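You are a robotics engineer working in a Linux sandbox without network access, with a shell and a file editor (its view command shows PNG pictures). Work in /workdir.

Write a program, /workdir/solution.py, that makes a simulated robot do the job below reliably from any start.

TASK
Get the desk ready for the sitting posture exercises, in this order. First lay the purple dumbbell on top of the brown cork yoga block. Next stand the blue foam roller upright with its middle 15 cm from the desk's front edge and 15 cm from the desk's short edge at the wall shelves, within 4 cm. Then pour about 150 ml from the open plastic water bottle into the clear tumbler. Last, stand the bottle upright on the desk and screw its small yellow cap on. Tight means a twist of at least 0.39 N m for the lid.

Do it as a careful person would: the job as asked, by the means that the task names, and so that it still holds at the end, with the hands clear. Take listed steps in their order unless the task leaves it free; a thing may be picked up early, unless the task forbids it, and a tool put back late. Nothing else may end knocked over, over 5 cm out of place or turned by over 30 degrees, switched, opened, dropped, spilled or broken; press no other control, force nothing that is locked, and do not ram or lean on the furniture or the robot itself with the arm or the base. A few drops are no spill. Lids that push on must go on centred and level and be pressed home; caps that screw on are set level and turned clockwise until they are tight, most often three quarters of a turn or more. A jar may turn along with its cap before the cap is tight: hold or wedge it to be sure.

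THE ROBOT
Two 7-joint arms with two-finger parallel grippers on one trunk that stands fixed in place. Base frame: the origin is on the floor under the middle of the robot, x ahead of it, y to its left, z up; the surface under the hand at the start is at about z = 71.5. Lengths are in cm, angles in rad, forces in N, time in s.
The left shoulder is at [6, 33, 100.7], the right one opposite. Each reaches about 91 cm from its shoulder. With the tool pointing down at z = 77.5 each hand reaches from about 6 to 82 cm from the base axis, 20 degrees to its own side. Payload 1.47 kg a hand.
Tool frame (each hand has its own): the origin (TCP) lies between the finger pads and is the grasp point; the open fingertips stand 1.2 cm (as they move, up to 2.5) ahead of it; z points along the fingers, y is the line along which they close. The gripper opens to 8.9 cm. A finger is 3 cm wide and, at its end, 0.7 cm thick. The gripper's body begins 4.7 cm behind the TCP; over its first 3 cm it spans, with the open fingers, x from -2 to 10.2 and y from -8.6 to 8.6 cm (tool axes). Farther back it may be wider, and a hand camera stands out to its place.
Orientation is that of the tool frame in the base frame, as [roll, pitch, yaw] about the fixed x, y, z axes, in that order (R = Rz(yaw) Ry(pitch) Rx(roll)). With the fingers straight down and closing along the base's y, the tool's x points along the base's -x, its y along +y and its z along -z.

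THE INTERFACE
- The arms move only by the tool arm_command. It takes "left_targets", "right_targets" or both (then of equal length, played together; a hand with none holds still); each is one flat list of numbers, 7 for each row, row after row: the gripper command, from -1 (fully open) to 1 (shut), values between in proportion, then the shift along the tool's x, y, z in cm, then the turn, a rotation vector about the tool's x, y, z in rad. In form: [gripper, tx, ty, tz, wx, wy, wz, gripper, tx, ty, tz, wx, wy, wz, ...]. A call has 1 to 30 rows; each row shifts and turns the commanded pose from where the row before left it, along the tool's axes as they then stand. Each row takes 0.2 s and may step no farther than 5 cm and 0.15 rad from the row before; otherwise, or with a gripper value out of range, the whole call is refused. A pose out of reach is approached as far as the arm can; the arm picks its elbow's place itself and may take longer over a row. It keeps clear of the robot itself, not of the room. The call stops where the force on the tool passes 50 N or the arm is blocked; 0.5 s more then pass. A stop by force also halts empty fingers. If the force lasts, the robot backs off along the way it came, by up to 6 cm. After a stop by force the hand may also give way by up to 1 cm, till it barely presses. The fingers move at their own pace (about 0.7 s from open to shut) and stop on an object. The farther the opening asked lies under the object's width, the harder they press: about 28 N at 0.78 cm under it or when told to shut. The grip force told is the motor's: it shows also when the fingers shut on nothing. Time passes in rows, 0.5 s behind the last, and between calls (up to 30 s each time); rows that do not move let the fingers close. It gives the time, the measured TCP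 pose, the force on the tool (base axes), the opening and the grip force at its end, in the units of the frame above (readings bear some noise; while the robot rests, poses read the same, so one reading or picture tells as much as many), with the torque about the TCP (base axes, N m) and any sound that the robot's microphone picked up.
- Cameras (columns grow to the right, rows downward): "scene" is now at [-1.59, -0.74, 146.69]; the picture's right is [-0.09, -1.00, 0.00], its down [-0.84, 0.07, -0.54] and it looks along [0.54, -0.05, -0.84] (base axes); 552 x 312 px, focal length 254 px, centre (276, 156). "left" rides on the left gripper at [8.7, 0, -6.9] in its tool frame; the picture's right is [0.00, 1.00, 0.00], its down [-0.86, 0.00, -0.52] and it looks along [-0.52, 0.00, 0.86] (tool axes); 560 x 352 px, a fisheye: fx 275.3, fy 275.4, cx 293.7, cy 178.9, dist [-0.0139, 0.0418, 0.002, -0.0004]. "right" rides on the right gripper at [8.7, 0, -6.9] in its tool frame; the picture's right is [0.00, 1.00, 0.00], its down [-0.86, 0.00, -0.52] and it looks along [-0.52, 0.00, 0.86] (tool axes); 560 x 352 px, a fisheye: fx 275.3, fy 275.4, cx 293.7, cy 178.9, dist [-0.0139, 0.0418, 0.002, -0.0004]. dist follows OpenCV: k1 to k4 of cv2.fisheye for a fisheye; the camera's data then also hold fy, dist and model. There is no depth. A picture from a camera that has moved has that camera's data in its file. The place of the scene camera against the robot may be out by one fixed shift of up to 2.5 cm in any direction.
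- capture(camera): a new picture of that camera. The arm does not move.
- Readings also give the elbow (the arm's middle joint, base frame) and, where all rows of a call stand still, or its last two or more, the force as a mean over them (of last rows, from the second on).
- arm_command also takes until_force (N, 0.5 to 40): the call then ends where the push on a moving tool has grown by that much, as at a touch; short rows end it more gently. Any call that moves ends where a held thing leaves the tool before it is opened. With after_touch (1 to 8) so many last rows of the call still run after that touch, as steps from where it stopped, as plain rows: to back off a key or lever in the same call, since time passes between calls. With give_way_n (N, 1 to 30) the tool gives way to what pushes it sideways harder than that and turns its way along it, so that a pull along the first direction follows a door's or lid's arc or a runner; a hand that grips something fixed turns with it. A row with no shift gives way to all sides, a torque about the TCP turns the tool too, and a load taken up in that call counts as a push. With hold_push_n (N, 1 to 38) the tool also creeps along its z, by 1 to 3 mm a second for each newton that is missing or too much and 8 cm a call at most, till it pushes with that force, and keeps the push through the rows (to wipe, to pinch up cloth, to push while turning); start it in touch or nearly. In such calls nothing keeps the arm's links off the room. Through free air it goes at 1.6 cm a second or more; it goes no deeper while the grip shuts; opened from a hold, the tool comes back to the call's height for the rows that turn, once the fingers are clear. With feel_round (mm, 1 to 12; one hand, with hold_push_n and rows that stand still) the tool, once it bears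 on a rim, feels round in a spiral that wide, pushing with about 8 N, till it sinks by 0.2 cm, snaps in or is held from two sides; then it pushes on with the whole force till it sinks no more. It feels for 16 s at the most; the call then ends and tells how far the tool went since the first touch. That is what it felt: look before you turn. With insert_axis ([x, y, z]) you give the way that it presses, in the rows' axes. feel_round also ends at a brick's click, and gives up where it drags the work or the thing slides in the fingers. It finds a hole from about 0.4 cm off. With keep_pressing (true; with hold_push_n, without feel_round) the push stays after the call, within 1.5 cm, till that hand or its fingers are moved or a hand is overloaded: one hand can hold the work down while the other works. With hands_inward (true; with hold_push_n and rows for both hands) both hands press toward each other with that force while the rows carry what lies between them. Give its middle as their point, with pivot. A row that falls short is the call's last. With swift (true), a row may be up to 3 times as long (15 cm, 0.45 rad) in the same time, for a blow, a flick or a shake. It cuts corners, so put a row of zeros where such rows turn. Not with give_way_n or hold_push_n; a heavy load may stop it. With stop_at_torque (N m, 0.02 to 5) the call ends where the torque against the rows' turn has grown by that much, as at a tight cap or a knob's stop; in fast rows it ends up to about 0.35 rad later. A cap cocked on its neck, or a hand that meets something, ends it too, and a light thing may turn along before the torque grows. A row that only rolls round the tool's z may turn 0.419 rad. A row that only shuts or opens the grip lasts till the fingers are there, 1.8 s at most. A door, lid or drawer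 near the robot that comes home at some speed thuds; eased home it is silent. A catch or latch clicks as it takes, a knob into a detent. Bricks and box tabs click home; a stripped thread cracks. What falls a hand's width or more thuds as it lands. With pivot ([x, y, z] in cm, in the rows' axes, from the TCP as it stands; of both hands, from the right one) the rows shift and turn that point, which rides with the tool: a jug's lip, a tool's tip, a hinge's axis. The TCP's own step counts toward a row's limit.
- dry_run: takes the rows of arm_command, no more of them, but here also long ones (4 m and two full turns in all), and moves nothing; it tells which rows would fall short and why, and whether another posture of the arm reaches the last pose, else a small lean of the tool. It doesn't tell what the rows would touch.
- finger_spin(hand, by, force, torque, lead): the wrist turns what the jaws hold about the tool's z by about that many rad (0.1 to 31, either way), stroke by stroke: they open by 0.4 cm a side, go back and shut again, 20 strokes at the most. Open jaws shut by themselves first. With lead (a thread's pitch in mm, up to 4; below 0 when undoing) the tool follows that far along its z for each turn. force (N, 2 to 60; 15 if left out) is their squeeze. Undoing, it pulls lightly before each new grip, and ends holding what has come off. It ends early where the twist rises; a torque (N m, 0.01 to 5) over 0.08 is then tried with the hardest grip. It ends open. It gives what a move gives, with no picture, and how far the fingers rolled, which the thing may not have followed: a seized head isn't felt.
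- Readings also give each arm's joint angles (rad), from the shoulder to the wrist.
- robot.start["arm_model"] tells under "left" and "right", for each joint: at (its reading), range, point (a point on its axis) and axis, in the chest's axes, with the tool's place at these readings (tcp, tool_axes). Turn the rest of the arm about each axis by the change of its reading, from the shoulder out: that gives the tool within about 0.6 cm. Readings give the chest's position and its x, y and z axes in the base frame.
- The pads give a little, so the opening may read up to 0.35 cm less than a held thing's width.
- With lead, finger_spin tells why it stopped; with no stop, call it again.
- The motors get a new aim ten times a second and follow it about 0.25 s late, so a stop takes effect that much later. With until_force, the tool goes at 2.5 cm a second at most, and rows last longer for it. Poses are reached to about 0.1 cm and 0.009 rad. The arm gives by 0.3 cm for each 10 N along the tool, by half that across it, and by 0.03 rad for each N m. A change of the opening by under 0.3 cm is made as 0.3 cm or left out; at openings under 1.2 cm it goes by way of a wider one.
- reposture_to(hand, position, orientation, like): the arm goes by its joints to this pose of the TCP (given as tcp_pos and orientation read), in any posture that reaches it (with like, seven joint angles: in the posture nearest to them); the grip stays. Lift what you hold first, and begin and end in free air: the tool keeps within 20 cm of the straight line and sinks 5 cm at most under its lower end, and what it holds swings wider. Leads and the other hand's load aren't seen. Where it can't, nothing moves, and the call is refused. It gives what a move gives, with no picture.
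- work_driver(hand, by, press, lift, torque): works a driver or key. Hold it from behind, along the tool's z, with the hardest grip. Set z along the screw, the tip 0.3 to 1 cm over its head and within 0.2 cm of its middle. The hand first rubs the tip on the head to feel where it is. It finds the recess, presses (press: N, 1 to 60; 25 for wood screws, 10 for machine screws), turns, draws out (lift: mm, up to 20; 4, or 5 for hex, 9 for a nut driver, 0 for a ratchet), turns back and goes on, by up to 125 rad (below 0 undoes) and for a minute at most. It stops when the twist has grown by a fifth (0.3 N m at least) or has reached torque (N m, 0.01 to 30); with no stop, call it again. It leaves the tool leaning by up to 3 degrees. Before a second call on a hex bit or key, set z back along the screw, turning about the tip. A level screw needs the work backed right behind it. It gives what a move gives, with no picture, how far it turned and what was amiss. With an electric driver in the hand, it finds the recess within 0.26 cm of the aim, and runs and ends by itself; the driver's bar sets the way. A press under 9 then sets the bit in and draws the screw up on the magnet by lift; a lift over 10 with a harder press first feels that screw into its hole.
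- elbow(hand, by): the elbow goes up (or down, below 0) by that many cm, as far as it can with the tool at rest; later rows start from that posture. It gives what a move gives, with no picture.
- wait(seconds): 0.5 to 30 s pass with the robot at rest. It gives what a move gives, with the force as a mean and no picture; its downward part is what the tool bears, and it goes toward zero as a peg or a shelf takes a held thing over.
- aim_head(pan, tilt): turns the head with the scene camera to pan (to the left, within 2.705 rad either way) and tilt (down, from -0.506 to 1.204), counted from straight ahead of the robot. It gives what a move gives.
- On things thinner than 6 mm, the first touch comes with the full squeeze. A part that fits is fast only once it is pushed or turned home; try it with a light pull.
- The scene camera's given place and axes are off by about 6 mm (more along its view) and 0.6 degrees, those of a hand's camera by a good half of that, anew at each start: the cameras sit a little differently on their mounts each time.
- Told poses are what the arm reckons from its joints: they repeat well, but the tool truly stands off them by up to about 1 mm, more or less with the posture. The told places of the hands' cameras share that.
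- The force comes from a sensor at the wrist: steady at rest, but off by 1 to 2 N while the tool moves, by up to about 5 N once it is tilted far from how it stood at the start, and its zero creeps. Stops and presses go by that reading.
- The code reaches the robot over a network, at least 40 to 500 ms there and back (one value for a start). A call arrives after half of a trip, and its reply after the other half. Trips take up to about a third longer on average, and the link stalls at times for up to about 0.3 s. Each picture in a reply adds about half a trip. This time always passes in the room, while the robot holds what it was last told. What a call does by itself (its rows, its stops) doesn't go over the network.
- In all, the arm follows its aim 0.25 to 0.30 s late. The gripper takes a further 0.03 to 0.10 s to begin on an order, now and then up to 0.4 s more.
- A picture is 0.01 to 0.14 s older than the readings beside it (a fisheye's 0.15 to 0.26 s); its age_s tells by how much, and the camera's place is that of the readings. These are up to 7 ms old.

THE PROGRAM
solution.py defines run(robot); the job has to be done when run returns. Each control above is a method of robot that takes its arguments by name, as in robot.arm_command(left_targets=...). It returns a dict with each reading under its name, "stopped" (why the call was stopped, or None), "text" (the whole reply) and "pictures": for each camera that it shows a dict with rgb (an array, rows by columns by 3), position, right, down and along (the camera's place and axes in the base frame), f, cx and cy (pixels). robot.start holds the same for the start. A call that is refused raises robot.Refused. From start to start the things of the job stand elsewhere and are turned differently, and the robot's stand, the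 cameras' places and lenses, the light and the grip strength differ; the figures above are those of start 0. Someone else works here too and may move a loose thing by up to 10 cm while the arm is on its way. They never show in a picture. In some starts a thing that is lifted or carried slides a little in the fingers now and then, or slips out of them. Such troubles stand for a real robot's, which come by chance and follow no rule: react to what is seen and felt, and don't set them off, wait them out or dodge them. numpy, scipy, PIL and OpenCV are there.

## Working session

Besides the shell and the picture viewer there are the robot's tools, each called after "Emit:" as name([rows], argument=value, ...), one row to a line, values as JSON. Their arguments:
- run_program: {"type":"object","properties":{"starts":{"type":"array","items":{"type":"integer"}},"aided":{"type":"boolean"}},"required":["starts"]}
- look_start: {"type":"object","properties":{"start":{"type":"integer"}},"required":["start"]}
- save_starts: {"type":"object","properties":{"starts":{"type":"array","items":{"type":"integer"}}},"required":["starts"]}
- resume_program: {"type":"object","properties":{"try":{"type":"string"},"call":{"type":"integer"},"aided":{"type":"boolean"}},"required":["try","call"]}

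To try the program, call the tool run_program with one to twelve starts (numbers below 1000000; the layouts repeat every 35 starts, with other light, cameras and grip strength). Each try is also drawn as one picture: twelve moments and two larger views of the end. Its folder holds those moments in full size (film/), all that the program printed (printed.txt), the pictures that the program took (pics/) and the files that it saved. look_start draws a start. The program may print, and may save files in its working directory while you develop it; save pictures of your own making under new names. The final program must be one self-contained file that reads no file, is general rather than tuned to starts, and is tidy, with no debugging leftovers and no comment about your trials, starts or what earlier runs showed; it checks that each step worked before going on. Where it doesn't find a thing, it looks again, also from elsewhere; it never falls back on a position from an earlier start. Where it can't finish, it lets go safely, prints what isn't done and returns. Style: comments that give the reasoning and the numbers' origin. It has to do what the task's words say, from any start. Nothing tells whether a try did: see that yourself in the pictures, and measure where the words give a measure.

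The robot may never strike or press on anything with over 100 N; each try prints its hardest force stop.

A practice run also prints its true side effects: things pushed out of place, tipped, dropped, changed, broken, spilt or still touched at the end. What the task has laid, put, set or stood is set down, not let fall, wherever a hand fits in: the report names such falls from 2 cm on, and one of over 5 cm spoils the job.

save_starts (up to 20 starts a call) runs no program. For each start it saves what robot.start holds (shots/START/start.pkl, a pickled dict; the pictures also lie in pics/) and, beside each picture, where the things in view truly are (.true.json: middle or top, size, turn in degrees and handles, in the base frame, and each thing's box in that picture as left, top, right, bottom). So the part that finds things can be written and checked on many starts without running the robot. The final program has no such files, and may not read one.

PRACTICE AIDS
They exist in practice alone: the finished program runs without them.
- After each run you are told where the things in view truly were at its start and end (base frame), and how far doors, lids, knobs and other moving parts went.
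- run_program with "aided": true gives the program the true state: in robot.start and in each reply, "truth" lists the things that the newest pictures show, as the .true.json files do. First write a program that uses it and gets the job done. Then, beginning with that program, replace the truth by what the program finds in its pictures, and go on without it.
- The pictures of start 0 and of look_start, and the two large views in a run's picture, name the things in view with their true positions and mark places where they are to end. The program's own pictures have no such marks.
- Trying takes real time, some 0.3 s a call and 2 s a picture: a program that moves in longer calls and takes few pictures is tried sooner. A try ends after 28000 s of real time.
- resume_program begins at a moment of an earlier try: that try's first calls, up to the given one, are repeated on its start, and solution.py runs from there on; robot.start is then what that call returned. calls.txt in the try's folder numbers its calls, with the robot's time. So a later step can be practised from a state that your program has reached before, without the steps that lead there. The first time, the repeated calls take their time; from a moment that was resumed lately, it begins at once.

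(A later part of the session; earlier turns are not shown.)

```bash
cd /workdir; cat src/30_plan.py src/40_rig.py
```

```text
# ----------------------------------------------------------------------------
# Rehearsing motions on the model.
# ----------------------------------------------------------------------------

ROOMY = 2.5          # more clearance than this earns nothing more, cm

# A straight move of the tool to a pose. load: balls round the held thing, in
# tool axes. touch: what fingers and load may meet. ignore: what is no obstacle.
Step = namedtuple("Step", "place frame opening load touch ignore", defaults=(None, (), ()))


class Rehearsal:
    """Plays steps for many alternatives at once. Each keeps its least
    clearance; one that is out of reach or runs into something drops out.
    Without obstacles it is the replay of a chosen way, and leaves a trail."""

    def __init__(self, arm, q, obstacles, alive=True):
        self.arm, self.obstacles, self.q = arm, obstacles, q.copy()
        self.alive = np.ones(len(q), bool) & alive
        self.gap = np.full(len(q), ROOMY)
        self.spare = np.full(len(q), 0.4)
        self.travel = np.zeros(len(q))
        self.trail = []          # each step's name and the balls that it sweeps

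    def play(self, name, step):
        n, live = len(self.q), np.flatnonzero(self.alive)
        if not len(live):
            return
        obstacles = {thing: o for thing, o in self.obstacles.items() if thing not in step.ignore}
        place, frame = np.zeros((n, 3)), np.tile(np.eye(3), (n, 1, 1))
        place[live], frame[live] = self.arm.pose(self.q[live])
        shift, spin = step.place - place, turn_between(frame, step.frame)
        count = int(max(norm(shift[live]).max() / 3.5, norm(spin[live]).max() / 0.17)) + 1
        for share in np.arange(1, count + 1) / count:
            q, miss = self.arm.follow(self.q[live], place[live] + share * shift[live],
                                      turn(share * spin[live]) @ frame[live])
            load = step.load if step.load is None or step.load.ndim == 2 else step.load[live]
            stride = np.abs(q - self.q[live]).max(1)
            self.q[live] = q
            if not self.obstacles:
                self.trail.append((name, Balls.round(self.arm, q, step.opening, load)))
                continue
            gap = clearance(self.arm, q, step.opening, obstacles, load, step.touch)
            self.travel[live] += stride
            self.gap[live] = np.minimum(self.gap[live], gap)
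            self.spare[live] = np.minimum(self.spare[live], self.arm.spare(q))
            # A long stride of a joint for a short step of the tool means a singular posture.
            self.alive[live] = (miss < 0.08) & (gap > -1.5) & (stride < 0.5) & (self.spare[live] > 0.1)
            live = np.flatnonzero(self.alive)
            if not len(live):
                break

    def cost(self):
        """Touching counts most, then a joint near its limit, then joint travel."""
        cost = (2.0 * (ROOMY - self.gap) + 20 * np.maximum(0.3 - self.gap, 0)
                + 12 * (0.4 - self.spare) + 0.25 * self.travel)
        return np.where(self.alive, cost, np.inf)


class Motion:
    """A family of ways to do one thing with one hand. A subclass gives the
    spans of its free choices, its steps for any choices and what it prefers."""

    spans = {}
    in_hand = ()         # the choices that a grip fixes
    closing_in = ("near",)       # the steps between the last look and the grasp
    samples, tries = 3000, 600       # alternatives drawn by plan and by adapt
    least_gap = -0.4     # the balls have that much slack even on the hand

    def __init__(self, arm, room):
        self.arm, self.hand, self.room = arm, arm.name, room
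        self.cost, self.gap = np.inf, -np.inf
        self.low, self.high = np.array(list(self.spans.values()), float).T
        self.choice = self.posture = None

    def steps(self, c):
        raise NotImplementedError

    def dislike(self, c):
        return 0.0

    def named(self, choices):
        return dict(zip(self.spans, choices.T))

    def pose(self, name):
        step = self.steps(self.named(self.choice[None]))[name]
        return np.reshape(step.place, 3), np.reshape(step.frame, (3, 3))

    def rehearse(self, choices, q, obstacles, begin=None, alive=True):
        steps = self.steps(self.named(choices))
        rehearsal = Rehearsal(self.arm, q, obstacles, alive)
        for name in list(steps)[list(steps).index(begin) if begin else 0:]:
            rehearsal.play(name, steps[name])
        return rehearsal

    def draw(self, n, rng):
        """Choices from the whole spans; half of them keep nearer to zero."""
        choices = rng.uniform(self.low, self.high, (n, len(self.low)))
        return choices * np.where(rng.random((n, 1)) < 0.5, rng.random(choices.shape), 1)

    def vary(self, choices, share, rng):
        return np.clip(choices + share * (self.high - self.low) * rng.normal(size=choices.shape),
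                       self.low, self.high)

    def plan(self, q_now, obstacles, rng):
        """Picks the choices and the posture to begin in: a wide draw, then
        rounds of variations on the best. An earlier call's result stays if it was better."""
        choices, q = self.draw(self.samples, rng), None
        for share in (0.1, 0.06, 0.03, None):
            first = next(iter(self.steps(self.named(choices)).values()))
            place = np.broadcast_to(first.place, (len(choices), 3))
            frame = np.broadcast_to(first.frame, (len(choices), 3, 3))
            q, miss = self.arm.follow(self.arm.guess(place, frame, rng) if q is None else q, place, frame, 16)
            rehearsal = self.rehearse(choices, q, obstacles, alive=miss < 0.1)
            # With the upper arm upright two joints share an axis, and reposture_to may split them otherwise.
            cost = (rehearsal.cost() + self.dislike(self.named(choices))
                    + 0.4 * norm(q - q_now) + 10 * np.maximum(0.25 - np.abs(q[:, 1]), 0))
            best = np.argsort(cost)[:min(20, np.isfinite(cost).sum())]
            if not len(best):
                return
            if share:
                more = np.repeat(best, 400 // len(best))
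                choices = np.vstack([choices[best], self.vary(choices[more], share, rng)])
                q = np.vstack([q[best], q[more] + rng.normal(0, 2 * share, (len(more), 7))])
        if cost[best[0]] < self.cost:
            self.choice, self.posture = choices[best[0]], q[best[0]]
            self.cost, self.gap = cost[best[0]], rehearsal.gap[best[0]]

    def adapt(self, q_now, obstacles, rng, begin=None, keep=()):
        """Plans the steps from begin on for the arm as it stands, with the
        choices in keep unchanged. Tells whether there is a way."""
        free = np.array([name not in keep for name in self.spans])
        known = self.choice is not None
        old = self.choice if known else np.zeros(len(free))
        for n in (1, self.tries):
            choices = np.vstack([old, self.vary(np.tile(old, (n // 2, 1)), 0.06, rng), self.draw(n // 2, rng)])
            choices = np.where(free, choices, old)
            rehearsal = self.rehearse(choices, np.tile(q_now, (len(choices), 1)), obstacles, begin)
            cost = rehearsal.cost() + self.dislike(self.named(choices))
            best = np.argmin(cost)
            good = np.isfinite(cost[best]) and rehearsal.gap[best] > (1.0 if n == 1 else self.least_gap)
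            if good and (known or n > 1):
                self.choice = choices[best]
                return True
        return False

    def last_posture(self):
        return self.rehearse(self.choice[None], self.posture[None], {}).q[0]

    def swept(self, begin=None):
        """The space that the planned way needs, from the end of step begin on."""
        names, balls = zip(*self.rehearse(self.choice[None], self.posture[None], {}).trail)
        return Balls.joined(balls[max(i for i, name in enumerate(names) if name == begin) if begin else 0:])


def joint_route(arm, start, goal, opening, obstacles, rng, direct=True):
    """Postures from start to goal between which the joints may go straight.
    Random trees grow from both ends until they meet; the longer that takes,
    the less clearance they ask for, down to 1 cm."""
    ends = clearance(arm, np.array([start, goal]), opening, obstacles)

    def is_clear(a, b):
        a, b = np.broadcast_arrays(a, b)
        shares = np.linspace(0, 1, int(np.abs(b - a).max() / 0.08) + 3)[:, None, None]
        q = a + shares * (b - a)
        gap = clearance(arm, q.reshape(-1, 7), opening, obstacles).reshape(len(shares), -1)
        # Close to its ends the route cannot have more room than they have.
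        return (gap >= np.minimum(wanted, np.minimum(ends[0] - 0.4 + 4 * np.abs(q - start).max(-1),
                                                     ends[1] - 0.4 + 4 * np.abs(q - goal).max(-1)))).all(0)

    if ends[1] < -1.0:
        return None
    trees = [[[start]], [[goal]]]        # each branch lists its postures from the root on
    for wanted in np.linspace(ROOMY, 1.0, 30):
        a, b = (np.array([branch[-1] for branch in tree]) for tree in trees)
        apart = norm(a[:, None] - b) * rng.uniform(1, 1.5, (len(a), len(b)))
        i, j = np.unravel_index(np.argsort(apart, None)[:40], apart.shape)
        meet = np.flatnonzero(is_clear(a[i], b[j]) & (direct | (i + j > 0)))
        if len(meet):
            rest, route = (trees[0][i[meet[0]]] + trees[1][j[meet[0]]][::-1])[1:], [start]
            while rest:      # leave out what a straight move can pass by
                reach = is_clear(route[-1], np.array(rest))
                reach[-1] &= direct or len(route) > 1
                skip = max(np.flatnonzero(reach), default=0)
                route, rest = route + [rest[skip]], rest[skip + 1:]
            return route[1:]
        for tree, tips in zip(trees, (a, b)):
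            aims = start + rng.random((60, 1)) * (goal - start) + rng.normal(0, 1, (60, 7)) * rng.uniform(0.2, 1.3, (60, 1))
            nearest = np.argmin(norm(aims[:, None] - tips), 1)
            way = np.clip(aims, arm.low + 0.15, arm.high - 0.15) - tips[nearest]
            new = tips[nearest] + way * np.minimum(1, rng.uniform(0.2, 0.9, 60) / np.abs(way).max(1))[:, None]
            tree += [tree[nearest[k]] + [new[k]] for k in np.flatnonzero(is_clear(tips[nearest], new))]
    return None
# ----------------------------------------------------------------------------
# The robot's controls, in base-frame terms.
# ----------------------------------------------------------------------------


class Rig:
    def __init__(self, robot):
        self.robot, self.now = robot, robot.start
        self.arms = {hand: Arm(hand, robot.start) for hand in ("left", "right")}
        self.asked = {hand: self.width(hand) for hand in self.arms}

    def pose(self, hand):
        return (np.array(self.now[hand + "_tcp_pos"]),
                Rotation.from_euler("xyz", self.now[hand + "_orientation"]).as_matrix())

    def joints(self, hand):
        return np.array(self.now[hand + "_joint angles"])

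    def width(self, hand):
        return self.now[hand + "_gripper_width"]

    def send(self, hand, rows, **options):
        """Plays rows of (shift, turn); gives why they stopped early, or None."""
        grip = float(np.clip(1 - 2 * self.asked[hand] / FULL_OPENING, -1, 1))
        for i in range(0, len(rows), 30):
            flat = [float(x) for row in rows[i:i + 30] for x in (grip, *row)]
            self.now = self.robot.arm_command(**{hand + "_targets": flat}, **options)
            if self.now["stopped"]:
                return self.now["stopped"]
        return None

    def glide(self, hand, poses, step=3.5, spin=0.12, ease=True, **options):
        """Straight moves through the poses, in one call as far as it can."""
        place, frame = self.pose(hand)
        rows = []
        for to_place, to_frame in poses:
            shift, swing = to_place - place, turn_between(frame, to_frame)
            n = max(1, int(np.ceil(max(norm(shift) / step, norm(swing) / spin))))
            # Half-length rows at both ends keep the jerk on a held thing small.
            shares = np.ones(n) if not ease or n < 2 else np.r_[0.5, np.ones(n - 1), 0.5]
            for share in shares / n:
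                rows.append((*(frame.T @ shift * share), *(frame.T @ swing * share)))
                frame = turn(swing * share) @ frame
            place, frame = to_place, to_frame
        return self.send(hand, rows, **options)

    def move(self, hand, place, frame=None, **options):
        frame = self.pose(hand)[1] if frame is None else frame
        return self.glide(hand, [(np.asarray(place, float), frame)], **options)

    def shift(self, hand, by, **options):
        return self.move(hand, self.pose(hand)[0] + by, **options)

    def grip(self, hand, opening):
        self.asked[hand] = opening
        self.send(hand, [np.zeros(6)])
        return self.width(hand)

    def weigh(self, hand):
        """The upward force on the hand, as a mean at rest."""
        self.now = self.robot.wait(seconds=0.5)
        return self.now[hand + "_mean force"][2]

    def swing(self, hand, route):
        """Joint moves, in pieces so short that they keep to the rehearsed
        line. Tells whether the arm got there."""
        arm, q = self.arms[hand], self.joints(hand)
        for goal in route:
            pieces = int(np.ceil(np.abs(goal - q).max() / 0.9))
            for like in np.linspace(q, goal, pieces + 1)[1:]:
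                place, frame = arm.pose(like[None])
                try:
                    self.now = self.robot.reposture_to(
                        hand=hand, position=place[0].tolist(), like=like.tolist(),
                        orientation=Rotation.from_matrix(frame[0]).as_euler("xyz").tolist())
                except self.robot.Refused:
                    return False
                if self.now["stopped"]:
                    return False
            q = goal
        return True

    def screw(self, hand, torque):
        """Turns a cap clockwise until it takes the torque, three turns at the
        most. Gives the angle and whether it did. 2.7 mm is a PET bottle's pitch."""
        self.now = self.robot.finger_spin(hand=hand, by=19.0, force=15, torque=torque, lead=2.7)
        self.asked[hand] = self.width(hand)
        return self.now["fingers rolled"], "rose to the torque" in (self.now["stopped"] or "")

    def picture(self, camera):
        return self.robot.capture(camera=camera)["pictures"][camera]
```

```bash
cd /workdir; cat src/50_view.py src/55_find.py src/60_room.py
```

```text
# ----------------------------------------------------------------------------
# Pictures.
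# ----------------------------------------------------------------------------


def ramp(x, zero_at, one_at):
    return np.clip((x - zero_at) / (one_at - zero_at), 0, 1)


class View:
    """A hand camera's picture, its colours taken against the desk's and walls'
    near-white so that exposure and colour cast drop out."""

    def __init__(self, picture, bodies):
        self.position = np.array(picture["position"], float)
        self.axes = np.array([picture["right"], picture["down"], picture["along"]], float)
        self.focal = np.array([picture["f"], picture["fy"]])
        self.centre = np.array([picture["cx"], picture["cy"]])
        self.lens = picture["dist"]
        rgb = cv2.GaussianBlur(np.float32(picture["rgb"]), (0, 0), 0.6) + 3
        red, green, blue = np.moveaxis(rgb / self.white(rgb), -1, 0)
        self.light = np.maximum(np.maximum(red, green), blue)
        self.redness, self.blueness = np.log(red / green), np.log(blue / green)
        self.saturation = np.hypot(self.redness, self.blueness)
        self.hue = np.degrees(np.arctan2(self.blueness, self.redness))
        self.open = self.past(bodies)

    @staticmethod
    def white(rgb):
        pixels = rgb[::4, ::4].reshape(-1, 3)
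        pixels = pixels[(pixels.max(1) < 253) & (np.ptp(np.log(pixels), axis=1) < 0.35)]
        pixels = pixels[pixels.sum(1) >= np.percentile(pixels.sum(1), 50)]
        near = np.ptp(np.log(pixels / np.median(pixels, 0)), axis=1)
        return np.median(pixels[near <= np.percentile(near, 70)], 0).astype(np.float32)

    def past(self, bodies):
        """1 where the lens draws a picture and none of the robot's balls is in the way."""
        height, width = self.light.shape
        rays = self.ray(np.stack(np.meshgrid(np.arange(1.5, width, 4), np.arange(1.5, height, 4)), -1))
        free = rays @ self.axes[2] > np.cos(1.12)
        for body in bodies:
            to, radii = body.centres - self.position, body.radii - HAND_SLACK
            others = norm(to) > radii + 2.0          # not the camera's own housing
            free &= (rays @ unit(to[others]).T < np.sqrt(1 - (radii[others] / norm(to[others])) ** 2)).all(-1)
        return cv2.resize(np.float32(free), (width, height), interpolation=cv2.INTER_NEAREST)

    def bend(self, angle):
        k, square = self.lens, angle * angle
        return angle * (1 + square * (k[0] + square * (k[1] + square * (k[2] + square * k[3]))))

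    def pixel(self, p):
        local = (np.asarray(p, float) - self.position) @ self.axes.T
        angle = np.minimum(np.arctan2(norm(local[..., :2]), local[..., 2]), 1.6)
        return unit(local[..., :2]) * self.bend(angle)[..., None] * self.focal + self.centre

    def ray(self, pixel):
        flat = (np.asarray(pixel, float) - self.centre) / self.focal
        table = np.linspace(0, 1.6, 800)
        angle = np.interp(norm(flat), self.bend(table), table)
        return point(unit(flat) * np.sin(angle)[..., None], np.cos(angle)) @ self.axes

    def sample(self, image, p):
        """The image's values where the points (rows by columns by 3) show; 0 outside it."""
        pixel = np.float32(self.pixel(p))
        return cv2.remap(np.float32(image), pixel[..., 0], pixel[..., 1], cv2.INTER_LINEAR)

    def colour(self, hue, spread, saturation):
        """0 to 1: near that hue (degrees), and more saturated than that."""
        return (ramp(np.abs(wrap(self.hue - hue, 360)), spread + 5, spread - 5)
                * ramp(self.saturation, 0.75 * saturation, 1.25 * saturation) * ramp(self.light, 0.15, 0.22))

    # Hues as measured on the things. The saturations are about half of theirs,
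    # which puts a blurred outline in its right place.
    def purple(self):
        return self.colour(62, 25, 0.25)

    def blue(self):
        return self.colour(153, 25, 0.24)

    def cork(self):
        # The wooden floor has the same hue but is paler; the orange rug is stronger.
        return self.colour(-59, 13, 0.27) * ramp(self.saturation, 0.72, 0.62)

    def yellow(self):
        return self.colour(-84, 14, 0.36)
# ----------------------------------------------------------------------------
# Finding things. A finder gets some views, the room and, if there is one, the
# last sighting; it gives x, y and turn, or None.
# ----------------------------------------------------------------------------

MOVED_AT_MOST = 13.0     # someone may shift a thing by 10 cm


def level_grid(low, high, cell, z):
    axes = [np.arange(a, b + cell / 2, cell) for a, b in zip(low, high)]
    return point(np.stack(np.meshgrid(*axes, indexing="ij"), -1), z)


def search_area(room, near):
    """Round the last sighting, or else the desk as far as the arms reach."""
    front, left = room.corner
    low, high = np.array([front + 0.5, left - 125]), np.array([front + 72, left - 0.5])
    if near is None:
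        return low, high
    middle = np.clip(near[:2], low, high)
    return np.maximum(low, middle - MOVED_AT_MOST), np.minimum(high, middle + MOVED_AT_MOST)


def peaks(score, grid, apart, count):
    """Places of the highest local maxima, that many cells apart."""
    tops = np.argwhere((score == ndimage.maximum_filter(score, apart)) & (score > 0))
    return [grid[i, j] for i, j in sorted(tops, key=lambda ij: -score[tuple(ij)])[:count]]


def climb(score, x, steps, rounds):
    """Pattern search, which does not mind a score that is counted in pixels."""
    x, steps = np.array(x, float), np.array(steps, float)
    best = score(x)
    for _ in range(rounds):
        for _ in range(12):
            tries = x + np.vstack([np.diag(steps), -np.diag(steps)])[np.tile(steps, 2) > 0]
            scores = [score(other) for other in tries]
            if max(scores) <= best:
                break
            x, best = tries[np.argmax(scores)], max(scores)
        steps /= 2
    return x, best


# ---- Solid things: by their outline -----------------------------------------


def prism(section, start, end):
    """Points on the edges of a bar along x with that cross-section (y, z)."""
    return np.array([(x, y, z) for x in np.linspace(start, end, 5) for y, z in section])


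def drum(radius, bottom, top):
    return np.vstack([ring(z * UP, radius, 28) for z in np.linspace(bottom, top, 3)])


def bell_outline():
    def section(radius, corners):
        return ring(np.zeros(3), radius, corners)[:, :2] + (0, BELL_FLATS / 2)

    head, inner = section(BELL_FLATS / np.sqrt(3), 6), BELL_LENGTH / 2 - BELL_HEAD_LENGTH
    return [prism(head, -BELL_LENGTH / 2, -inner), prism(head, inner, BELL_LENGTH / 2),
            prism(section(BELL_HANDLE / 2, 12), -inner, inner)]


# Each thing as convex parts, with its foot's middle at the origin.
BELL_OUTLINE = bell_outline()
BLOCK_OUTLINE = [prism([(y * BLOCK_SIZE[1], z) for y in (-0.5, 0, 0.5) for z in (0, BLOCK_SIZE[2])],
                       -BLOCK_SIZE[0] / 2, BLOCK_SIZE[0] / 2)]
ROLLER_OUTLINE = [drum(ROLLER_RADIUS, 0, ROLLER_HEIGHT)]
ROLLER_CORE = ring(ROLLER_HEIGHT * UP, 5.7, 28)     # the black core and bore, seen from above
CAP_OUTLINE = [drum(CAP_RADIUS, 0, CAP_HEIGHT)]


class Outline:
    """Lays a thing's outline over the views. A pixel of its colour counts +1,
    one of another colour -1, and one where something may stand before it 0."""

    def __init__(self, views, colour, parts, hole=None):
        self.views, self.parts, self.hole = views, parts, hole
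        self.votes = []
        for view in views:
            own, sure = colour(view), view.open.copy()
            if hole is None:
                sure *= (1 - view.blue()) * (1 - view.purple()) * ramp(view.light, 0.28, 0.36)
            self.votes.append(np.float32(own - (1 - own) * sure))

    def covered(self, at, floor):
        """The votes under the outline, view by view."""
        frame, foot = turn(at[2] * UP), point(at, floor)
        for view, votes in zip(self.views, self.votes):
            def shape(points):
                return cv2.convexHull(np.int32(16 * view.pixel(points @ frame.T + foot)))[:, 0]

            shapes = [shape(part) for part in self.parts]
            low = np.maximum(np.vstack(shapes).min(0) // 16, 0)
            high = np.minimum(np.vstack(shapes).max(0) // 16 + 2, votes.shape[::-1])
            if (high > low).all() and unit(foot - view.position) @ view.axes[2] > 0.2:
                mask = np.zeros((high - low)[::-1], np.uint8)
                for corners in shapes:
                    cv2.fillConvexPoly(mask, np.int32(corners - 16 * low), 1, shift=4)
                if self.hole is not None and view.position[2] > floor + self.hole[0, 2]:
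                    cv2.fillConvexPoly(mask, np.int32(shape(self.hole) - 16 * low), 0, shift=4)
                yield votes[low[1]:high[1], low[0]:high[0]][mask > 0]

    def score(self, at, floor):
        return sum(float(votes.sum()) for votes in self.covered(at, floor))

    def agreement(self, at, floor):
        """Share of the counted pixels that have the colour, and of all that count."""
        votes = np.concatenate([np.zeros(1), *self.covered(at, floor)])
        counted = np.abs(votes).sum() + 1e-6
        return np.maximum(votes, 0).sum() / counted, counted / len(votes)

    def find(self, area, floor, size, turns):
        """Fits the outline to the likeliest patches of the colour, each about size cm wide."""
        cell = max(0.3, size / 12)
        grid = level_grid(*area, cell, floor + self.parts[0][:, 2].mean())
        patches = sum(view.sample(np.maximum(votes, 0), grid) for view, votes in zip(self.views, self.votes))
        fits = []
        for place in peaks(ndimage.gaussian_filter(patches, 0.4 * size / cell), grid, int(size / cell), 4):
            starts = [(*place[:2], yaw) for yaw in (np.arange(10) * np.pi / 10 if turns else [0])]
            start = max(starts, key=lambda at: self.score(at, floor))
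            at, score = climb(lambda at: self.score(at, floor), start, (size / 5, size / 5, 0.16 * turns), 7)
            right, seen = self.agreement(at, floor)
            if right > 0.78 and seen > 0.3 and score > 30 and (area[0] - 1 < at[:2]).all() and (at[:2] < area[1] + 1).all():
                fits.append((score, at))
        return max(fits, key=lambda fit: fit[0], default=(0, None))


def find_roller(views, room, near):
    return Outline(views, View.blue, ROLLER_OUTLINE, ROLLER_CORE).find(search_area(room, near), DESK_Z, 12, False)[1]


def find_block(views, room, near):
    return Outline(views, View.cork, BLOCK_OUTLINE).find(search_area(room, near), DESK_Z, 12, True)[1]


def find_dumbbell(views, room, near):
    """Tries the block's top as well as the desk, and notes which one it lies on."""
    outline, area = Outline(views, View.purple, BELL_OUTLINE), search_area(room, near)
    score, at = outline.find(area, DESK_Z, 12, True)
    floor = DESK_Z
    if "block" in room.at:
        top = DESK_Z + BLOCK_SIZE[2]
        on_top = outline.find(area, top, 12, True)
        if on_top[0] > score and room.solid("block").distance(point(on_top[1], top - 1)) < 0:
            at, floor = on_top[1], top
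    if at is not None:
        room.bell_floor = floor
    return at


def find_cap(views, room, near):
    """Other yellow things are larger: the cap's colour must end with its outline."""
    area = search_area(room, near)
    area[1][0] = min(area[1][0], room.corner[0] + 35)
    at = Outline(views, View.yellow, CAP_OUTLINE).find(area, DESK_Z, 3, False)[1]
    if at is None or Outline(views, View.yellow, [drum(2 * CAP_RADIUS, 0, CAP_HEIGHT)]).agreement(at, DESK_Z)[0] > 0.6:
        return None
    return at


# ---- Clear things: by a ring ------------------------------------------------


def ring_contrast(view, image, centre, radius, width):
    """For 36 places round a level ring: the image on it, less the image beside it."""
    rings = np.array([ring(centre, radius + side * width, 36) for side in (0, -1, 1)])
    on, inside, outside = view.sample(image, rings)
    return on - (inside + outside) / 2


def find_ring(views, images, area, z, radius, width, least):
    """The level ring that the images show best. To count, it must stand out by
    least along two thirds of its length, in two views if there are several."""
    cell = width / 4
    grid = level_grid(area[0] - radius - width, area[1] + radius + width, cell, z)
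    reach = radius + 1.6 * width
    off = (norm(level_grid((-reach, -reach), (reach, reach), cell, 0.0)) - radius) / (width / 2)
    kernel = np.float32((1 - off ** 2) * np.exp(-off ** 2 / 2))
    total = 0
    for view, image in zip(views, images):
        # The views disagree by up to half a centimetre, so each one's peaks are widened.
        match = cv2.filter2D(view.sample(image, grid), -1, kernel - kernel.mean())
        total = total + ndimage.maximum_filter(np.maximum(match, 0), 1 + 2 * int(0.4 / cell) * (len(views) > 1))
    best, found = least, None
    for place in peaks(ndimage.gaussian_filter(total, 1), grid, int(radius / cell), 6):
        fits = []
        for view, image in zip(views, images):
            centre, _ = climb(lambda p: ring_contrast(view, image, p, radius, width).mean(), place, (0.2, 0.2, 0), 4)
            fits.append((np.percentile(ring_contrast(view, image, centre, radius, width), 33), *centre[:2]))
        fits = np.array(sorted(fits, reverse=True)[:2])
        if fits[:, 0].mean() > best and fits[-1, 0] > least / 2:
            best, found = fits[:, 0].mean(), point(fits[:, 1:].mean(0), 0.0)
    return found, best  # DEV


def yellowness(view):
    return ramp(np.abs(wrap(view.hue + 82, 360)), 24, 14) * ramp(view.saturation, 0.03, 0.5)


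def find_bottle(views, room, near):
    return find_ring(views, [yellowness(view) for view in views], search_area(room, near),
                     DESK_Z + COLLAR_HEIGHT, COLLAR_RADIUS, 0.8, 0.03)


def thin_dark_lines(view):
    light = np.log(np.float32(view.light))
    return ramp(cv2.morphologyEx(light, cv2.MORPH_BLACKHAT, np.ones((7, 7), np.uint8)), 0.02, 0.25)


def find_tumbler(views, room, near):
    return find_ring(views, [thin_dark_lines(view) for view in views], search_area(room, near),
                     DESK_Z + GLASS_HEIGHT, GLASS_RADIUS - 0.1, 0.7, 0.03)


FINDERS = {"roller": find_roller, "block": find_block, "dumbbell": find_dumbbell,
           "bottle": find_bottle, "tumbler": find_tumbler, "cap": find_cap}


# ---- Water, and things in the hand ------------------------------------------


def water_in_tumbler(view, at):
    """In ml. The surface shows as a greenish disc: along the tumbler's near
    wall its edge is a level step down in redness. The first 25 ml are too faint."""
    z = np.arange(GLASS_BASE - 0.5, GLASS_HEIGHT - 0.6, 0.04)
    radius = np.interp(z, (GLASS_BASE, GLASS_HEIGHT), GLASS_BORE)
    facing = np.arctan2(*(view.position[:2] - at[:2])[::-1]) + np.linspace(-0.9, 0.9, 50)
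    wall = point(at, DESK_Z + z)[:, None] + radius[:, None, None] * heading(facing)
    drop = -ndimage.gaussian_filter1d(view.sample(view.redness, wall).mean(1), 4, order=1, mode="nearest") / 0.04
    view.level = (z[np.argmax(drop)], drop.max())  # DEV
    if drop.max() < 0.03:
        return 0.0
    return float(np.sum(np.pi * radius ** 2 * 0.04 * ((z > GLASS_BASE) & (z <= z[np.argmax(drop)]))))


def find_held_cap(view, place, frame):
    """Where the cap shows between the fingers: the tool's y and z of its middle."""
    y, z = np.meshgrid(np.arange(-2.4, 2.41, 0.04), np.arange(-1.5, 6.3, 0.04))
    cap = view.sample(view.colour(-76, 22, 0.4), place + y[..., None] * frame[:, 1] + z[..., None] * frame[:, 2])
    if cap.mean() < 0.1:
        raise Again("the cap is not in the fingers")
    return np.array([np.average(y, weights=cap), np.average(z, weights=cap)])


# ---- The desk ---------------------------------------------------------------


def find_edge(views, grid):
    """The row of the grid at which the pale desk top begins after the darker floor."""
    steps, counts = 0, 1e-6
    for view in views:
        pale = ramp(view.light, 0.55, 0.85) * ramp(view.saturation, 0.25, 0.12)
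        value, seen = view.sample(pale, grid), view.sample(view.open * (1 - view.blue()), grid) > 0.9
        both = seen[8:] & seen[:-8]
        steps = steps + ((value[8:] - value[:-8]) * both).sum(1)
        counts = counts + both.sum(1)
    step = np.where(counts > 0.3 * grid.shape[1], steps / counts, 0)
    if step.max() < 0.4:
        return None
    # The desk's top runs on to the wall, so its edge is the first clear step.
    rows = ndimage.label(step > 0.6 * step.max())[0] == 1
    return np.average(grid[4:-4, 0][rows], axis=0, weights=step[rows])


def find_desk_corner(views):
    front = find_edge(views, level_grid((10, -20), (45, 35), 0.15, DESK_Z))
    if front is None:
        return None
    left = find_edge(views, level_grid((front[0] + 1, 25), (front[0] + 25, 68), 0.15, DESK_Z).swapaxes(0, 1)[::-1])
    return None if left is None else np.array([front[0], left[1]])
# ----------------------------------------------------------------------------
# What stands where.
# ----------------------------------------------------------------------------

ROUND_THINGS = {"roller": (ROLLER_RADIUS, ROLLER_HEIGHT), "bottle": (BOTTLE_RADIUS, BOTTLE_HEIGHT),
                "tumbler": (GLASS_RADIUS, GLASS_HEIGHT), "cap": (CAP_RADIUS, CAP_HEIGHT)}


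class Room:
    """The latest sighting of each thing: its x, y and turn."""

    def __init__(self):
        self.corner = None       # the desk's front edge (x) and its edge at the shelves (y)
        self.at = {}
        self.bell_floor = DESK_Z     # the level that the dumbbell lies on

    def roller_goal(self):
        return self.corner + (ROLLER_FROM_EDGES, -ROLLER_FROM_EDGES)

    def solid(self, name):
        at = self.at[name]
        if name == "dumbbell":
            return Box(point(at, self.bell_floor + BELL_FLATS / 2), (BELL_LENGTH, 5.9, BELL_FLATS), at[2])
        if name == "block":
            return Box(point(at, DESK_Z + BLOCK_SIZE[2] / 2), BLOCK_SIZE, at[2])
        radius, height = ROUND_THINGS[name]
        return Post(at, radius, DESK_Z + height)

    def obstacles(self):
        robot = {"deck": Box.spanning((-20, -50, 0), (16, 50, 74.5)), "head": Post((-7, 0), 7, 165)}
        if self.corner is None:      # nothing is seen yet: stay near, and above the tallest thing
            return {**robot, "unseen things": Box.spanning((17, -200, 0), (200, 200, DESK_Z + ROLLER_HEIGHT + 1)),
                    "unseen furniture": Box.spanning((58, -200, 0), (200, 200, 300))}
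        front, left = self.corner

        def zone(behind_front, right_of_left, top):
            return Box.spanning((front + behind_front, left - 150, 0),
                                (front + 200, left - right_of_left, DESK_Z + top))

        # The rear of the desk carries other equipment in rising rows; it and the
        # shelves are kept clear as whole zones, measured from the desk's corner.
        return {
            "desk": zone(0, 0, 0),
            "timer": zone(28, 51, 5.5),
            "low row": zone(31, 24, 7),
            "middle row": zone(40, 65, 13),
            "back row": zone(59, 48, 32),
            "pedal exerciser": zone(28, 110, 32),
            "shelves": Box.spanning((front + 45, left + 7, 0), (300, 300, 300)),
            "wall cupboard": Box.spanning((front + 38, left - 5, DESK_Z + 59), (300, 300, 300)),
            **robot,
            **{name: self.solid(name) for name in self.at},
        }
```

```bash
cd /workdir; cat src/65_motions.py
```

```text
# ----------------------------------------------------------------------------
# The motions of the job.
# ----------------------------------------------------------------------------

LOW = ("desk", "timer", "low row", "cap")      # what fingers come close to down at the desk


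def in_tool(balls, place, frame):
    """Balls given in the base frame (m by 4), as seen from each of the tool poses."""
    centres = (balls[:, :3] - place[..., None, :]) @ frame
    return np.concatenate([centres, np.broadcast_to(balls[:, 3:], centres.shape[:-1] + (1,))], -1)


def upright_balls(at, shape):
    return np.array([(at[0], at[1], DESK_Z + z, radius) for z, radius in shape])


def level(x, y):
    return point(np.stack([x, y], -1), 0.0)


def camera_pose(eye, target, top):
    """Tool pose that puts the hand camera at eye, looking at target, with top up in the picture."""
    frame = tool_frame(target - eye, top) @ turn((0, CAMERA_LEAN, 0))
    return eye - apply(frame, CAMERA_IN_TOOL), frame


class Watch(Motion):
    """Stand where the hand's camera sees the points past the other arm and the roller."""

    samples = 2500
    least_gap = 1.5

    def __init__(self, arm, room, points, other_arm, slope=(0.45, 1.2), distance=(28, 65), unlike=()):
        self.spans = {"bearing": (-np.pi, np.pi), "slope": slope, "distance": distance, "roll": (-np.pi, np.pi)}
        super().__init__(arm, room)
        self.points, self.other_arm, self.unlike = points, other_arm, unlike

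    def draw(self, n, rng):
        return rng.uniform(self.low, self.high, (n, len(self.low)))

    def eye(self, c):
        outward = heading(c["bearing"]) * np.cos(c["slope"])[:, None] + UP * np.sin(c["slope"])[:, None]
        return self.points.mean(0) + outward * c["distance"][:, None]

    def steps(self, c):
        eye, target = self.eye(c), self.points.mean(0)
        top = apply(turn_about(unit(target - eye), c["roll"]), UP)
        return {"watch": Step(*camera_pose(eye, target, top), FULL_OPENING)}

    def dislike(self, c):
        eye = self.eye(c)
        shares = np.linspace(0.06, 0.85, 12)[:, None, None, None]
        sight = self.points + shares * (eye[:, None] - self.points)
        hidden = np.zeros(sight.shape[1:3], bool)
        for blocker in [self.other_arm] + [self.room.solid(name) for name in self.room.at if name == "roller"]:
            hidden |= (blocker.distance(sight) < 0).any(0)
        same = sum(np.maximum(25 - norm(eye - other), 0) for other in self.unlike)
        crowded = np.maximum(15 - self.other_arm.distance(eye), 0)
        return 40 * hidden.mean(1) + 0.12 * c["distance"] + 0.5 * same + 0.3 * crowded


class Survey(Motion):
    """Two pictures from 54 cm over the desk, where the hand clears the roller
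    by 14 cm. Leaning 25 degrees, they reach from before the desk's front edge
    to its back, and the fingers hide only the back."""

    spans = {"yaw": (-0.4, 0.4), "aside": (-3, 3)}
    samples, least_gap = 500, 1.0

    def steps(self, c):
        steps, ahead = {}, heading(c["yaw"])
        for name, y in zip(("first", "second"), (6, 32) if self.hand == "left" else (-14, -42)):
            eye = np.array([24.0, y, DESK_Z + 54]) + level(0 * c["aside"], c["aside"])
            steps[name] = Step(*camera_pose(eye, eye + np.tan(0.44) * ahead - UP, -ahead), FULL_OPENING)
        return steps

    def dislike(self, c):
        return 10 * np.abs(c["yaw"]) + 0.2 * np.abs(c["aside"])


class BackOff(Motion):
    """Draw the open fingers straight back from a thing, then rise to free air."""

    spans = {"back": (4, 8), "rise": (0, 18), "ahead": (-12, 12), "aside": (-12, 12)}
    least_gap = -1.4

    def __init__(self, arm, room, pose, opening, thing):
        super().__init__(arm, room)
        self.start, self.opening, self.thing = pose, opening, thing

    def steps(self, c):
        place, frame = self.start
        back = place + c["back"][:, None] * (0.2 * UP - frame[:, 2])
        away = back + level(c["ahead"], c["aside"]) + UP * c["rise"][:, None]
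        return {"back": Step(back, frame, self.opening, None, LOW + ("block", "other arm"), (self.thing,)),
                "away": Step(away, frame, self.opening)}

    def dislike(self, c):
        return 8 - c["back"] + 0.6 * (18 - c["rise"]) + 0.1 * np.hypot(c["ahead"], c["aside"])


class LayDumbbell(Motion):
    """Take the handle across its middle and lay it along the block's middle."""

    spans = {"flip": (-1, 1), "roll": (-0.5, 0.5), "pitch": (-0.55, 0.55), "turn": (-np.pi, np.pi),
             "skew": (-0.3, 0.3), "ahead": (-8, 25), "aside": (-20, 12), "higher": (0, 28)}
    in_hand = ("flip", "roll", "pitch")
    samples = 4000
    opening = 5.0        # 1 cm to spare on each side of the handle
    lift = 11.0          # clears the block (7.5) and the desk's low row (7)

    def grasp(self, c, xy, yaw, floor):
        """Fingers leaning by roll and pitch, as deep as they can go with their
        lowest corner 0.3 cm over the floor."""
        along = heading(yaw + np.pi * (c["flip"] > 0))
        frame = turn_about(along, c["roll"]) @ turn_about(np.cross(UP, along), c["pitch"]) @ tool_frame(-UP, along)
        sink = np.abs(frame[:, 2, :])
        lowest = sink @ (1.5, self.opening / 2 + 0.7, tip_reach(BELL_HANDLE))
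        back = np.maximum(lowest + 0.3 - BELL_FLATS / 2, 0.3) / sink[:, 2]
        return point(xy, floor + BELL_FLATS / 2) - back[:, None] * frame[..., 2], frame

    def steps(self, c):
        at, goal, floor = self.room.at["dumbbell"], self.room.at["block"], self.room.bell_floor
        place, frame = self.grasp(c, at, at[2], floor)
        swing = c["turn"] + wrap(goal[2] - at[2] - c["turn"], np.pi) + c["skew"]
        laid, laid_frame = self.grasp(c, goal, at[2] + swing, DESK_Z + BLOCK_SIZE[2])
        lift = self.lift - (floor - DESK_Z)
        up = place + lift * (UP - frame[..., 2] * (1, 1, 0))
        near, over = place - 6 * frame[..., 2], point(laid, up[:, 2])
        via = (up + over) / 2 + level(c["ahead"], c["aside"]) + UP * c["higher"][:, None]
        middle, along = point(at, floor + BELL_FLATS / 2), heading(at[2])
        load = in_tool(np.array([(*(middle + s * along), r) for s, r in
                                 ((-6.4, 3.0), (-2, 1.6), (2, 1.6), (6.4, 3.0))]), place, frame)
        held, low = ("dumbbell",), LOW + ("block",)
        return {"hover": Step(near + 1.1 * (up - place), frame, self.opening),
                "near": Step(near, frame, self.opening, None, low + held),
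                "grasp": Step(place, frame, self.opening, None, low, held),
                "up": Step(up, frame, BELL_HANDLE, load, low, held),
                "via": Step(via, turn_about(UP, swing / 2) @ frame, BELL_HANDLE, load, (), held),
                "over": Step(over, laid_frame, BELL_HANDLE, load, (), held),
                "down": Step(laid, laid_frame, self.opening, load, low, held),
                "off": Step(laid - 8 * laid_frame[..., 2], laid_frame, self.opening, None, low, held)}

    def dislike(self, c):
        return (8 * c["roll"] ** 2 + 6 * c["pitch"] ** 2 + 15 * c["skew"] ** 2 + 0.2 * c["higher"]
                + 0.02 * np.hypot(c["ahead"], c["aside"]))


class StandRoller(Motion):
    """The roller is wider than the jaws but hollow: take it by its wall, from
    above, and carry it just clear of the desk."""

    spans = {"side": (-np.pi, np.pi), "flip": (-1, 1), "spin": (-0.4, 0.4), "ahead": (-14, 14),
             "aside": (-14, 14), "off_x": (-2, 2), "off_y": (-2, 2)}
    in_hand = ("side", "flip")
    opening = 5.0
    lift = 2.5
    depth = 1.5          # TCP under the rim: the pads hold 4 cm, the camera stays 3 cm clear

    def grasp(self, c, xy, spin):
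        side = c["side"] + spin
        place = point(xy, DESK_Z + ROLLER_HEIGHT - self.depth) + heading(side) * (ROLLER_RADIUS + ROLLER_BORE) / 2
        return place, fingers_down(side + np.where(c["flip"] > 0, 1, -1) * np.pi / 2)

    def steps(self, c):
        at, lift = self.room.at["roller"], self.lift * UP
        goal = point(self.room.roller_goal(), 0.0) + level(c["off_x"], c["off_y"])
        place, frame = self.grasp(c, at, 0.0)
        via, via_frame = self.grasp(c, (goal + point(at, 0.0)) / 2 + level(c["ahead"], c["aside"]), c["spin"] / 2)
        stood, stood_frame = self.grasp(c, goal, c["spin"])
        load = in_tool(upright_balls(at, [(z, ROLLER_RADIUS) for z in (2, 7, 14, 21)]), place, frame)
        held, wall = ("roller",), ROLLER_RADIUS - ROLLER_BORE
        return {"hover": Step(place + 15 * UP, frame, self.opening),
                "near": Step(place + 7 * UP, frame, self.opening),
                "grasp": Step(place, frame, self.opening, None, (), held),
                "up": Step(place + lift, frame, wall, load, LOW + ("block", "dumbbell"), held),
                "via": Step(via + lift, via_frame, wall, load, ("desk",), held),
                "over": Step(stood + lift, stood_frame, wall, load, ("desk",), held),
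                "down": Step(stood, stood_frame, wall, load, ("desk",), held),
                "off": Step(stood + 9 * UP, stood_frame, self.opening, None, (), held)}

    def dislike(self, c):
        return 3 * np.hypot(c["off_x"], c["off_y"]) + 2 * c["spin"] ** 2 + 0.1 * np.hypot(c["ahead"], c["aside"])


class HoldBottle(Motion):
    """Take the bottle from the side, slanting down so that the forearm
    passes over the other things, with the camera underneath."""

    spans = {"approach": (-1.9, 1.9), "pitch": (0.3, 0.47)}      # any steeper, the palm would touch the bottle
    in_hand = ("approach", "pitch")
    closing_in = ("near", "before")
    opening = FULL_OPENING
    height = 9.3         # pads inside the straight part (to 12.5), near the water's middle
    short = 0.4          # the TCP stays this far before the bottle's axis, for the palm's sake

    def __init__(self, arm, room):
        super().__init__(arm, room)
        self.outward = np.arctan2(*(room.at["bottle"][:2] - arm.shoulder[:2])[::-1])

    def slanted(self, c, pitch, back, height):
        ahead = heading(self.outward + c["approach"])
        return (point(self.room.at["bottle"], DESK_Z + height) - back * ahead,
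                tool_frame(ahead - UP * np.tan(pitch)[..., None], -UP))

    def grasp(self, c):
        return self.slanted(c, c["pitch"], self.short, self.height)

    def steps(self, c):
        # Pitched by 1 rad the camera looks down onto the yellow collar at 26 degrees.
        return {"hover": Step(*self.slanted(c, 1.1, 8, 33), FULL_OPENING),
                "near": Step(*self.slanted(c, 1.0, 5, 27), FULL_OPENING),
                "before": Step(*self.slanted(c, c["pitch"], 3.5, 17), FULL_OPENING, None, ("bottle",)),
                "grasp": Step(*self.grasp(c), FULL_OPENING, None, (), ("bottle",))}


class Pour(HoldBottle):
    """Carry the bottle low to the tumbler and tilt it there."""

    spans = {**HoldBottle.spans, "spin": (-1.3, 1.3), "toward": (-2.0, 2.0), "ahead": (-12, 12), "aside": (-12, 12)}
    samples = 10000
    lift = 3.0
    shape = ((2.6, 3.3), (6, 3.3), (9, 3.3), (12, 3.3), (15, 2.7), (17.5, 1.9), (20, 1.7))
    steepest = np.radians(96)        # leaves about 40 ml in the bottle

    def __init__(self, arm, room):
        super().__init__(arm, room)
        self.mouth = BOTTLE_HEIGHT - self.height     # from the pads to the lip, along the bottle

    def tilted(self, c, tilt):
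        """Tool pose at that tilt. The lip is over the tumbler from 40 degrees
        on, before even a full bottle runs, and as low as the bottle's foot over
        the desk and its neck over the rim allow."""
        toward = heading(self.outward + c["approach"] + c["spin"] + c["toward"])
        lean = turn(np.cross(UP, toward) * tilt)
        height = max(BOTTLE_HEIGHT * np.cos(tilt) + 2.0 * np.sin(tilt) + np.interp(tilt, (0, 0.9), (self.lift, 1.8)),
                     GLASS_HEIGHT + np.interp(tilt, (1.0, 1.5), (3.6, 2.2)))
        lip = point(self.room.at["tumbler"], DESK_Z + height) - toward * np.interp(tilt, (0, 0.7), (10.5, 1.1))
        grip = BOTTLE_LIP * toward + self.mouth * UP + self.short * heading(self.outward + c["approach"] + c["spin"])
        return (lip - apply(lean, grip),
                lean @ turn_about(UP, c["spin"]) @ self.grasp(c)[1])

    def at_tilt(self, tilt):
        place, frame = self.tilted(self.named(self.choice[None]), tilt)
        return place[0], frame[0]

    def steps(self, c):
        steps, (place, frame) = super().steps(c), self.grasp(c)
        load = in_tool(upright_balls(self.room.at["bottle"], self.shape), place, frame)
        up = steps["up"] = Step(place + self.lift * UP, frame, 2 * BOTTLE_RADIUS, load, LOW, ("bottle",))
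        beside = self.tilted(c, 0.0)
        via = (up.place + beside[0]) / 2 + level(c["ahead"], c["aside"])
        held = up._replace(touch=("desk",))
        steps["via"] = held._replace(place=via, frame=turn_about(UP, c["spin"] / 2) @ up.frame)
        steps["beside"] = Step(*beside, *held[2:])
        # The neck has to come close to the rim, so only the body counts from here on.
        for tilt in np.linspace(0, self.steepest, 7)[1:]:
            steps[tilt] = Step(*self.tilted(c, tilt), *held._replace(load=up.load[:, :4])[2:])
        return steps

    def dislike(self, c):
        # Tilting about the closing line would leave the weight to the pads' friction alone.
        cost = 3 * np.cos(c["toward"]) ** 2 + 0.05 * np.hypot(c["ahead"], c["aside"])
        # While it is upright the bottle stays over the desk, where it could be set down.
        beside = self.tilted(c, 0.0)[0][:, 0]
        via = (self.room.at["bottle"][0] + beside) / 2 + c["ahead"]
        return cost + 2 * np.maximum(self.room.corner[0] + 3.5 - np.minimum(beside, via), 0)


class StandBottle(Motion):
    """Set the held, upright bottle down on a free spot, with room round it
    for the hand that will hold it and the one that fetches the cap."""

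    spans = {"to_x": (-30, 30), "to_y": (-30, 45), "spin": (-1.5, 1.5), "ahead": (-12, 12), "aside": (-10, 10)}
    tries = 2000

    def __init__(self, arm, room, pose):
        super().__init__(arm, room)
        self.start = pose
        self.ahead = unit(pose[1][:, 2] * (1, 1, 0))
        self.axis = pose[0] + Pour.short * self.ahead

    def spot(self, c):
        return point(self.axis, DESK_Z + Pour.height) + level(c["to_x"], c["to_y"])

    def steps(self, c):
        place, frame = self.start
        balls = upright_balls(self.axis, Pour.shape) + (0, 0, place[2] - Pour.height - DESK_Z, 0)
        held = (2 * BOTTLE_RADIUS, in_tool(balls, place, frame), ("desk",), ("bottle",))
        spin = turn_about(UP, c["spin"])
        stood, stood_frame = self.spot(c) - Pour.short * apply(spin, self.ahead), spin @ frame
        over = stood + Pour.lift * UP
        via = (place + over) / 2 + level(c["ahead"], c["aside"])
        off = stood - 6 * stood_frame[..., 2] + 1.2 * UP
        return {"via": Step(via, turn_about(UP, c["spin"] / 2) @ frame, *held),
                "over": Step(over, stood_frame, *held),
                "down": Step(stood, stood_frame, FULL_OPENING, *held[1:]),
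                "off": Step(off, stood_frame, FULL_OPENING, None, (), ("bottle",)),
                "away": Step(off + 10 * UP, stood_frame, FULL_OPENING, None, (), ("bottle",))}

    def dislike(self, c):
        spot, front = self.spot(c)[:, :2], self.room.corner[0]
        # Well out in front of the trunk both arms reach the bottle without crowding each other.
        cost = 0.25 * norm(spot - (front + 20, -12)) + 0.05 * np.hypot(c["ahead"], c["aside"])
        for name, wanted in (("cap", 18), ("tumbler", 14), ("roller", 26)):
            cost = cost + np.maximum(wanted - norm(spot - self.room.at[name][:2]), 0)
        via = (self.start[0][0] + spot[:, 0]) / 2 + c["ahead"]
        return cost + 10 * np.maximum(front + 7 - spot[:, 0], 0) + 2 * np.maximum(front + 3.5 - via, 0)


class PutCapOn(Motion):
    """Take the cap from above and bring it onto the neck, with room to twist.
    The camera sees the collar from "over" just as it saw the cap from "near",
    so its own errors are the same in both and cancel."""

    spans = {"yaw": (-np.pi, np.pi), "spin": (-1.6, 1.6)}
    in_hand = ("yaw",)
    samples = 1500
    opening = 5.2
    height = 0.2 + tip_reach(2 * CAP_RADIUS)     # TCP over the cap's lower edge
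    stroke = 1.4         # what finger_spin turns the hand by, with a margin
    viewing = 9.5        # TCP over what the camera measures

    def steps(self, c):
        place, frame = point(self.room.at["cap"], DESK_Z + self.height), fingers_down(c["yaw"])
        seat, yaw = point(self.room.at["bottle"], DESK_Z + CAP_SEAT + self.height), c["yaw"] + c["spin"]
        over = point(seat, DESK_Z + COLLAR_HEIGHT + self.viewing)
        on = (self.opening, None, ("bottle", "other arm"))
        return {"hover": Step(place + 19 * UP, frame, self.opening),
                "near": Step(point(place, DESK_Z + CAP_HEIGHT / 2 + self.viewing), frame, self.opening),
                "grasp": Step(place, frame, self.opening, None, LOW),
                "up": Step(point(place, over[2]), frame, 2 * CAP_RADIUS, None, LOW),
                "over": Step(over, fingers_down(yaw), self.opening),
                "down": Step(seat, fingers_down(yaw), *on),
                "one way": Step(seat, fingers_down(yaw - self.stroke), *on),
                "other way": Step(seat, fingers_down(yaw + self.stroke), *on)}

    def dislike(self, c):
        return 0.3 * np.abs(c["spin"])
```

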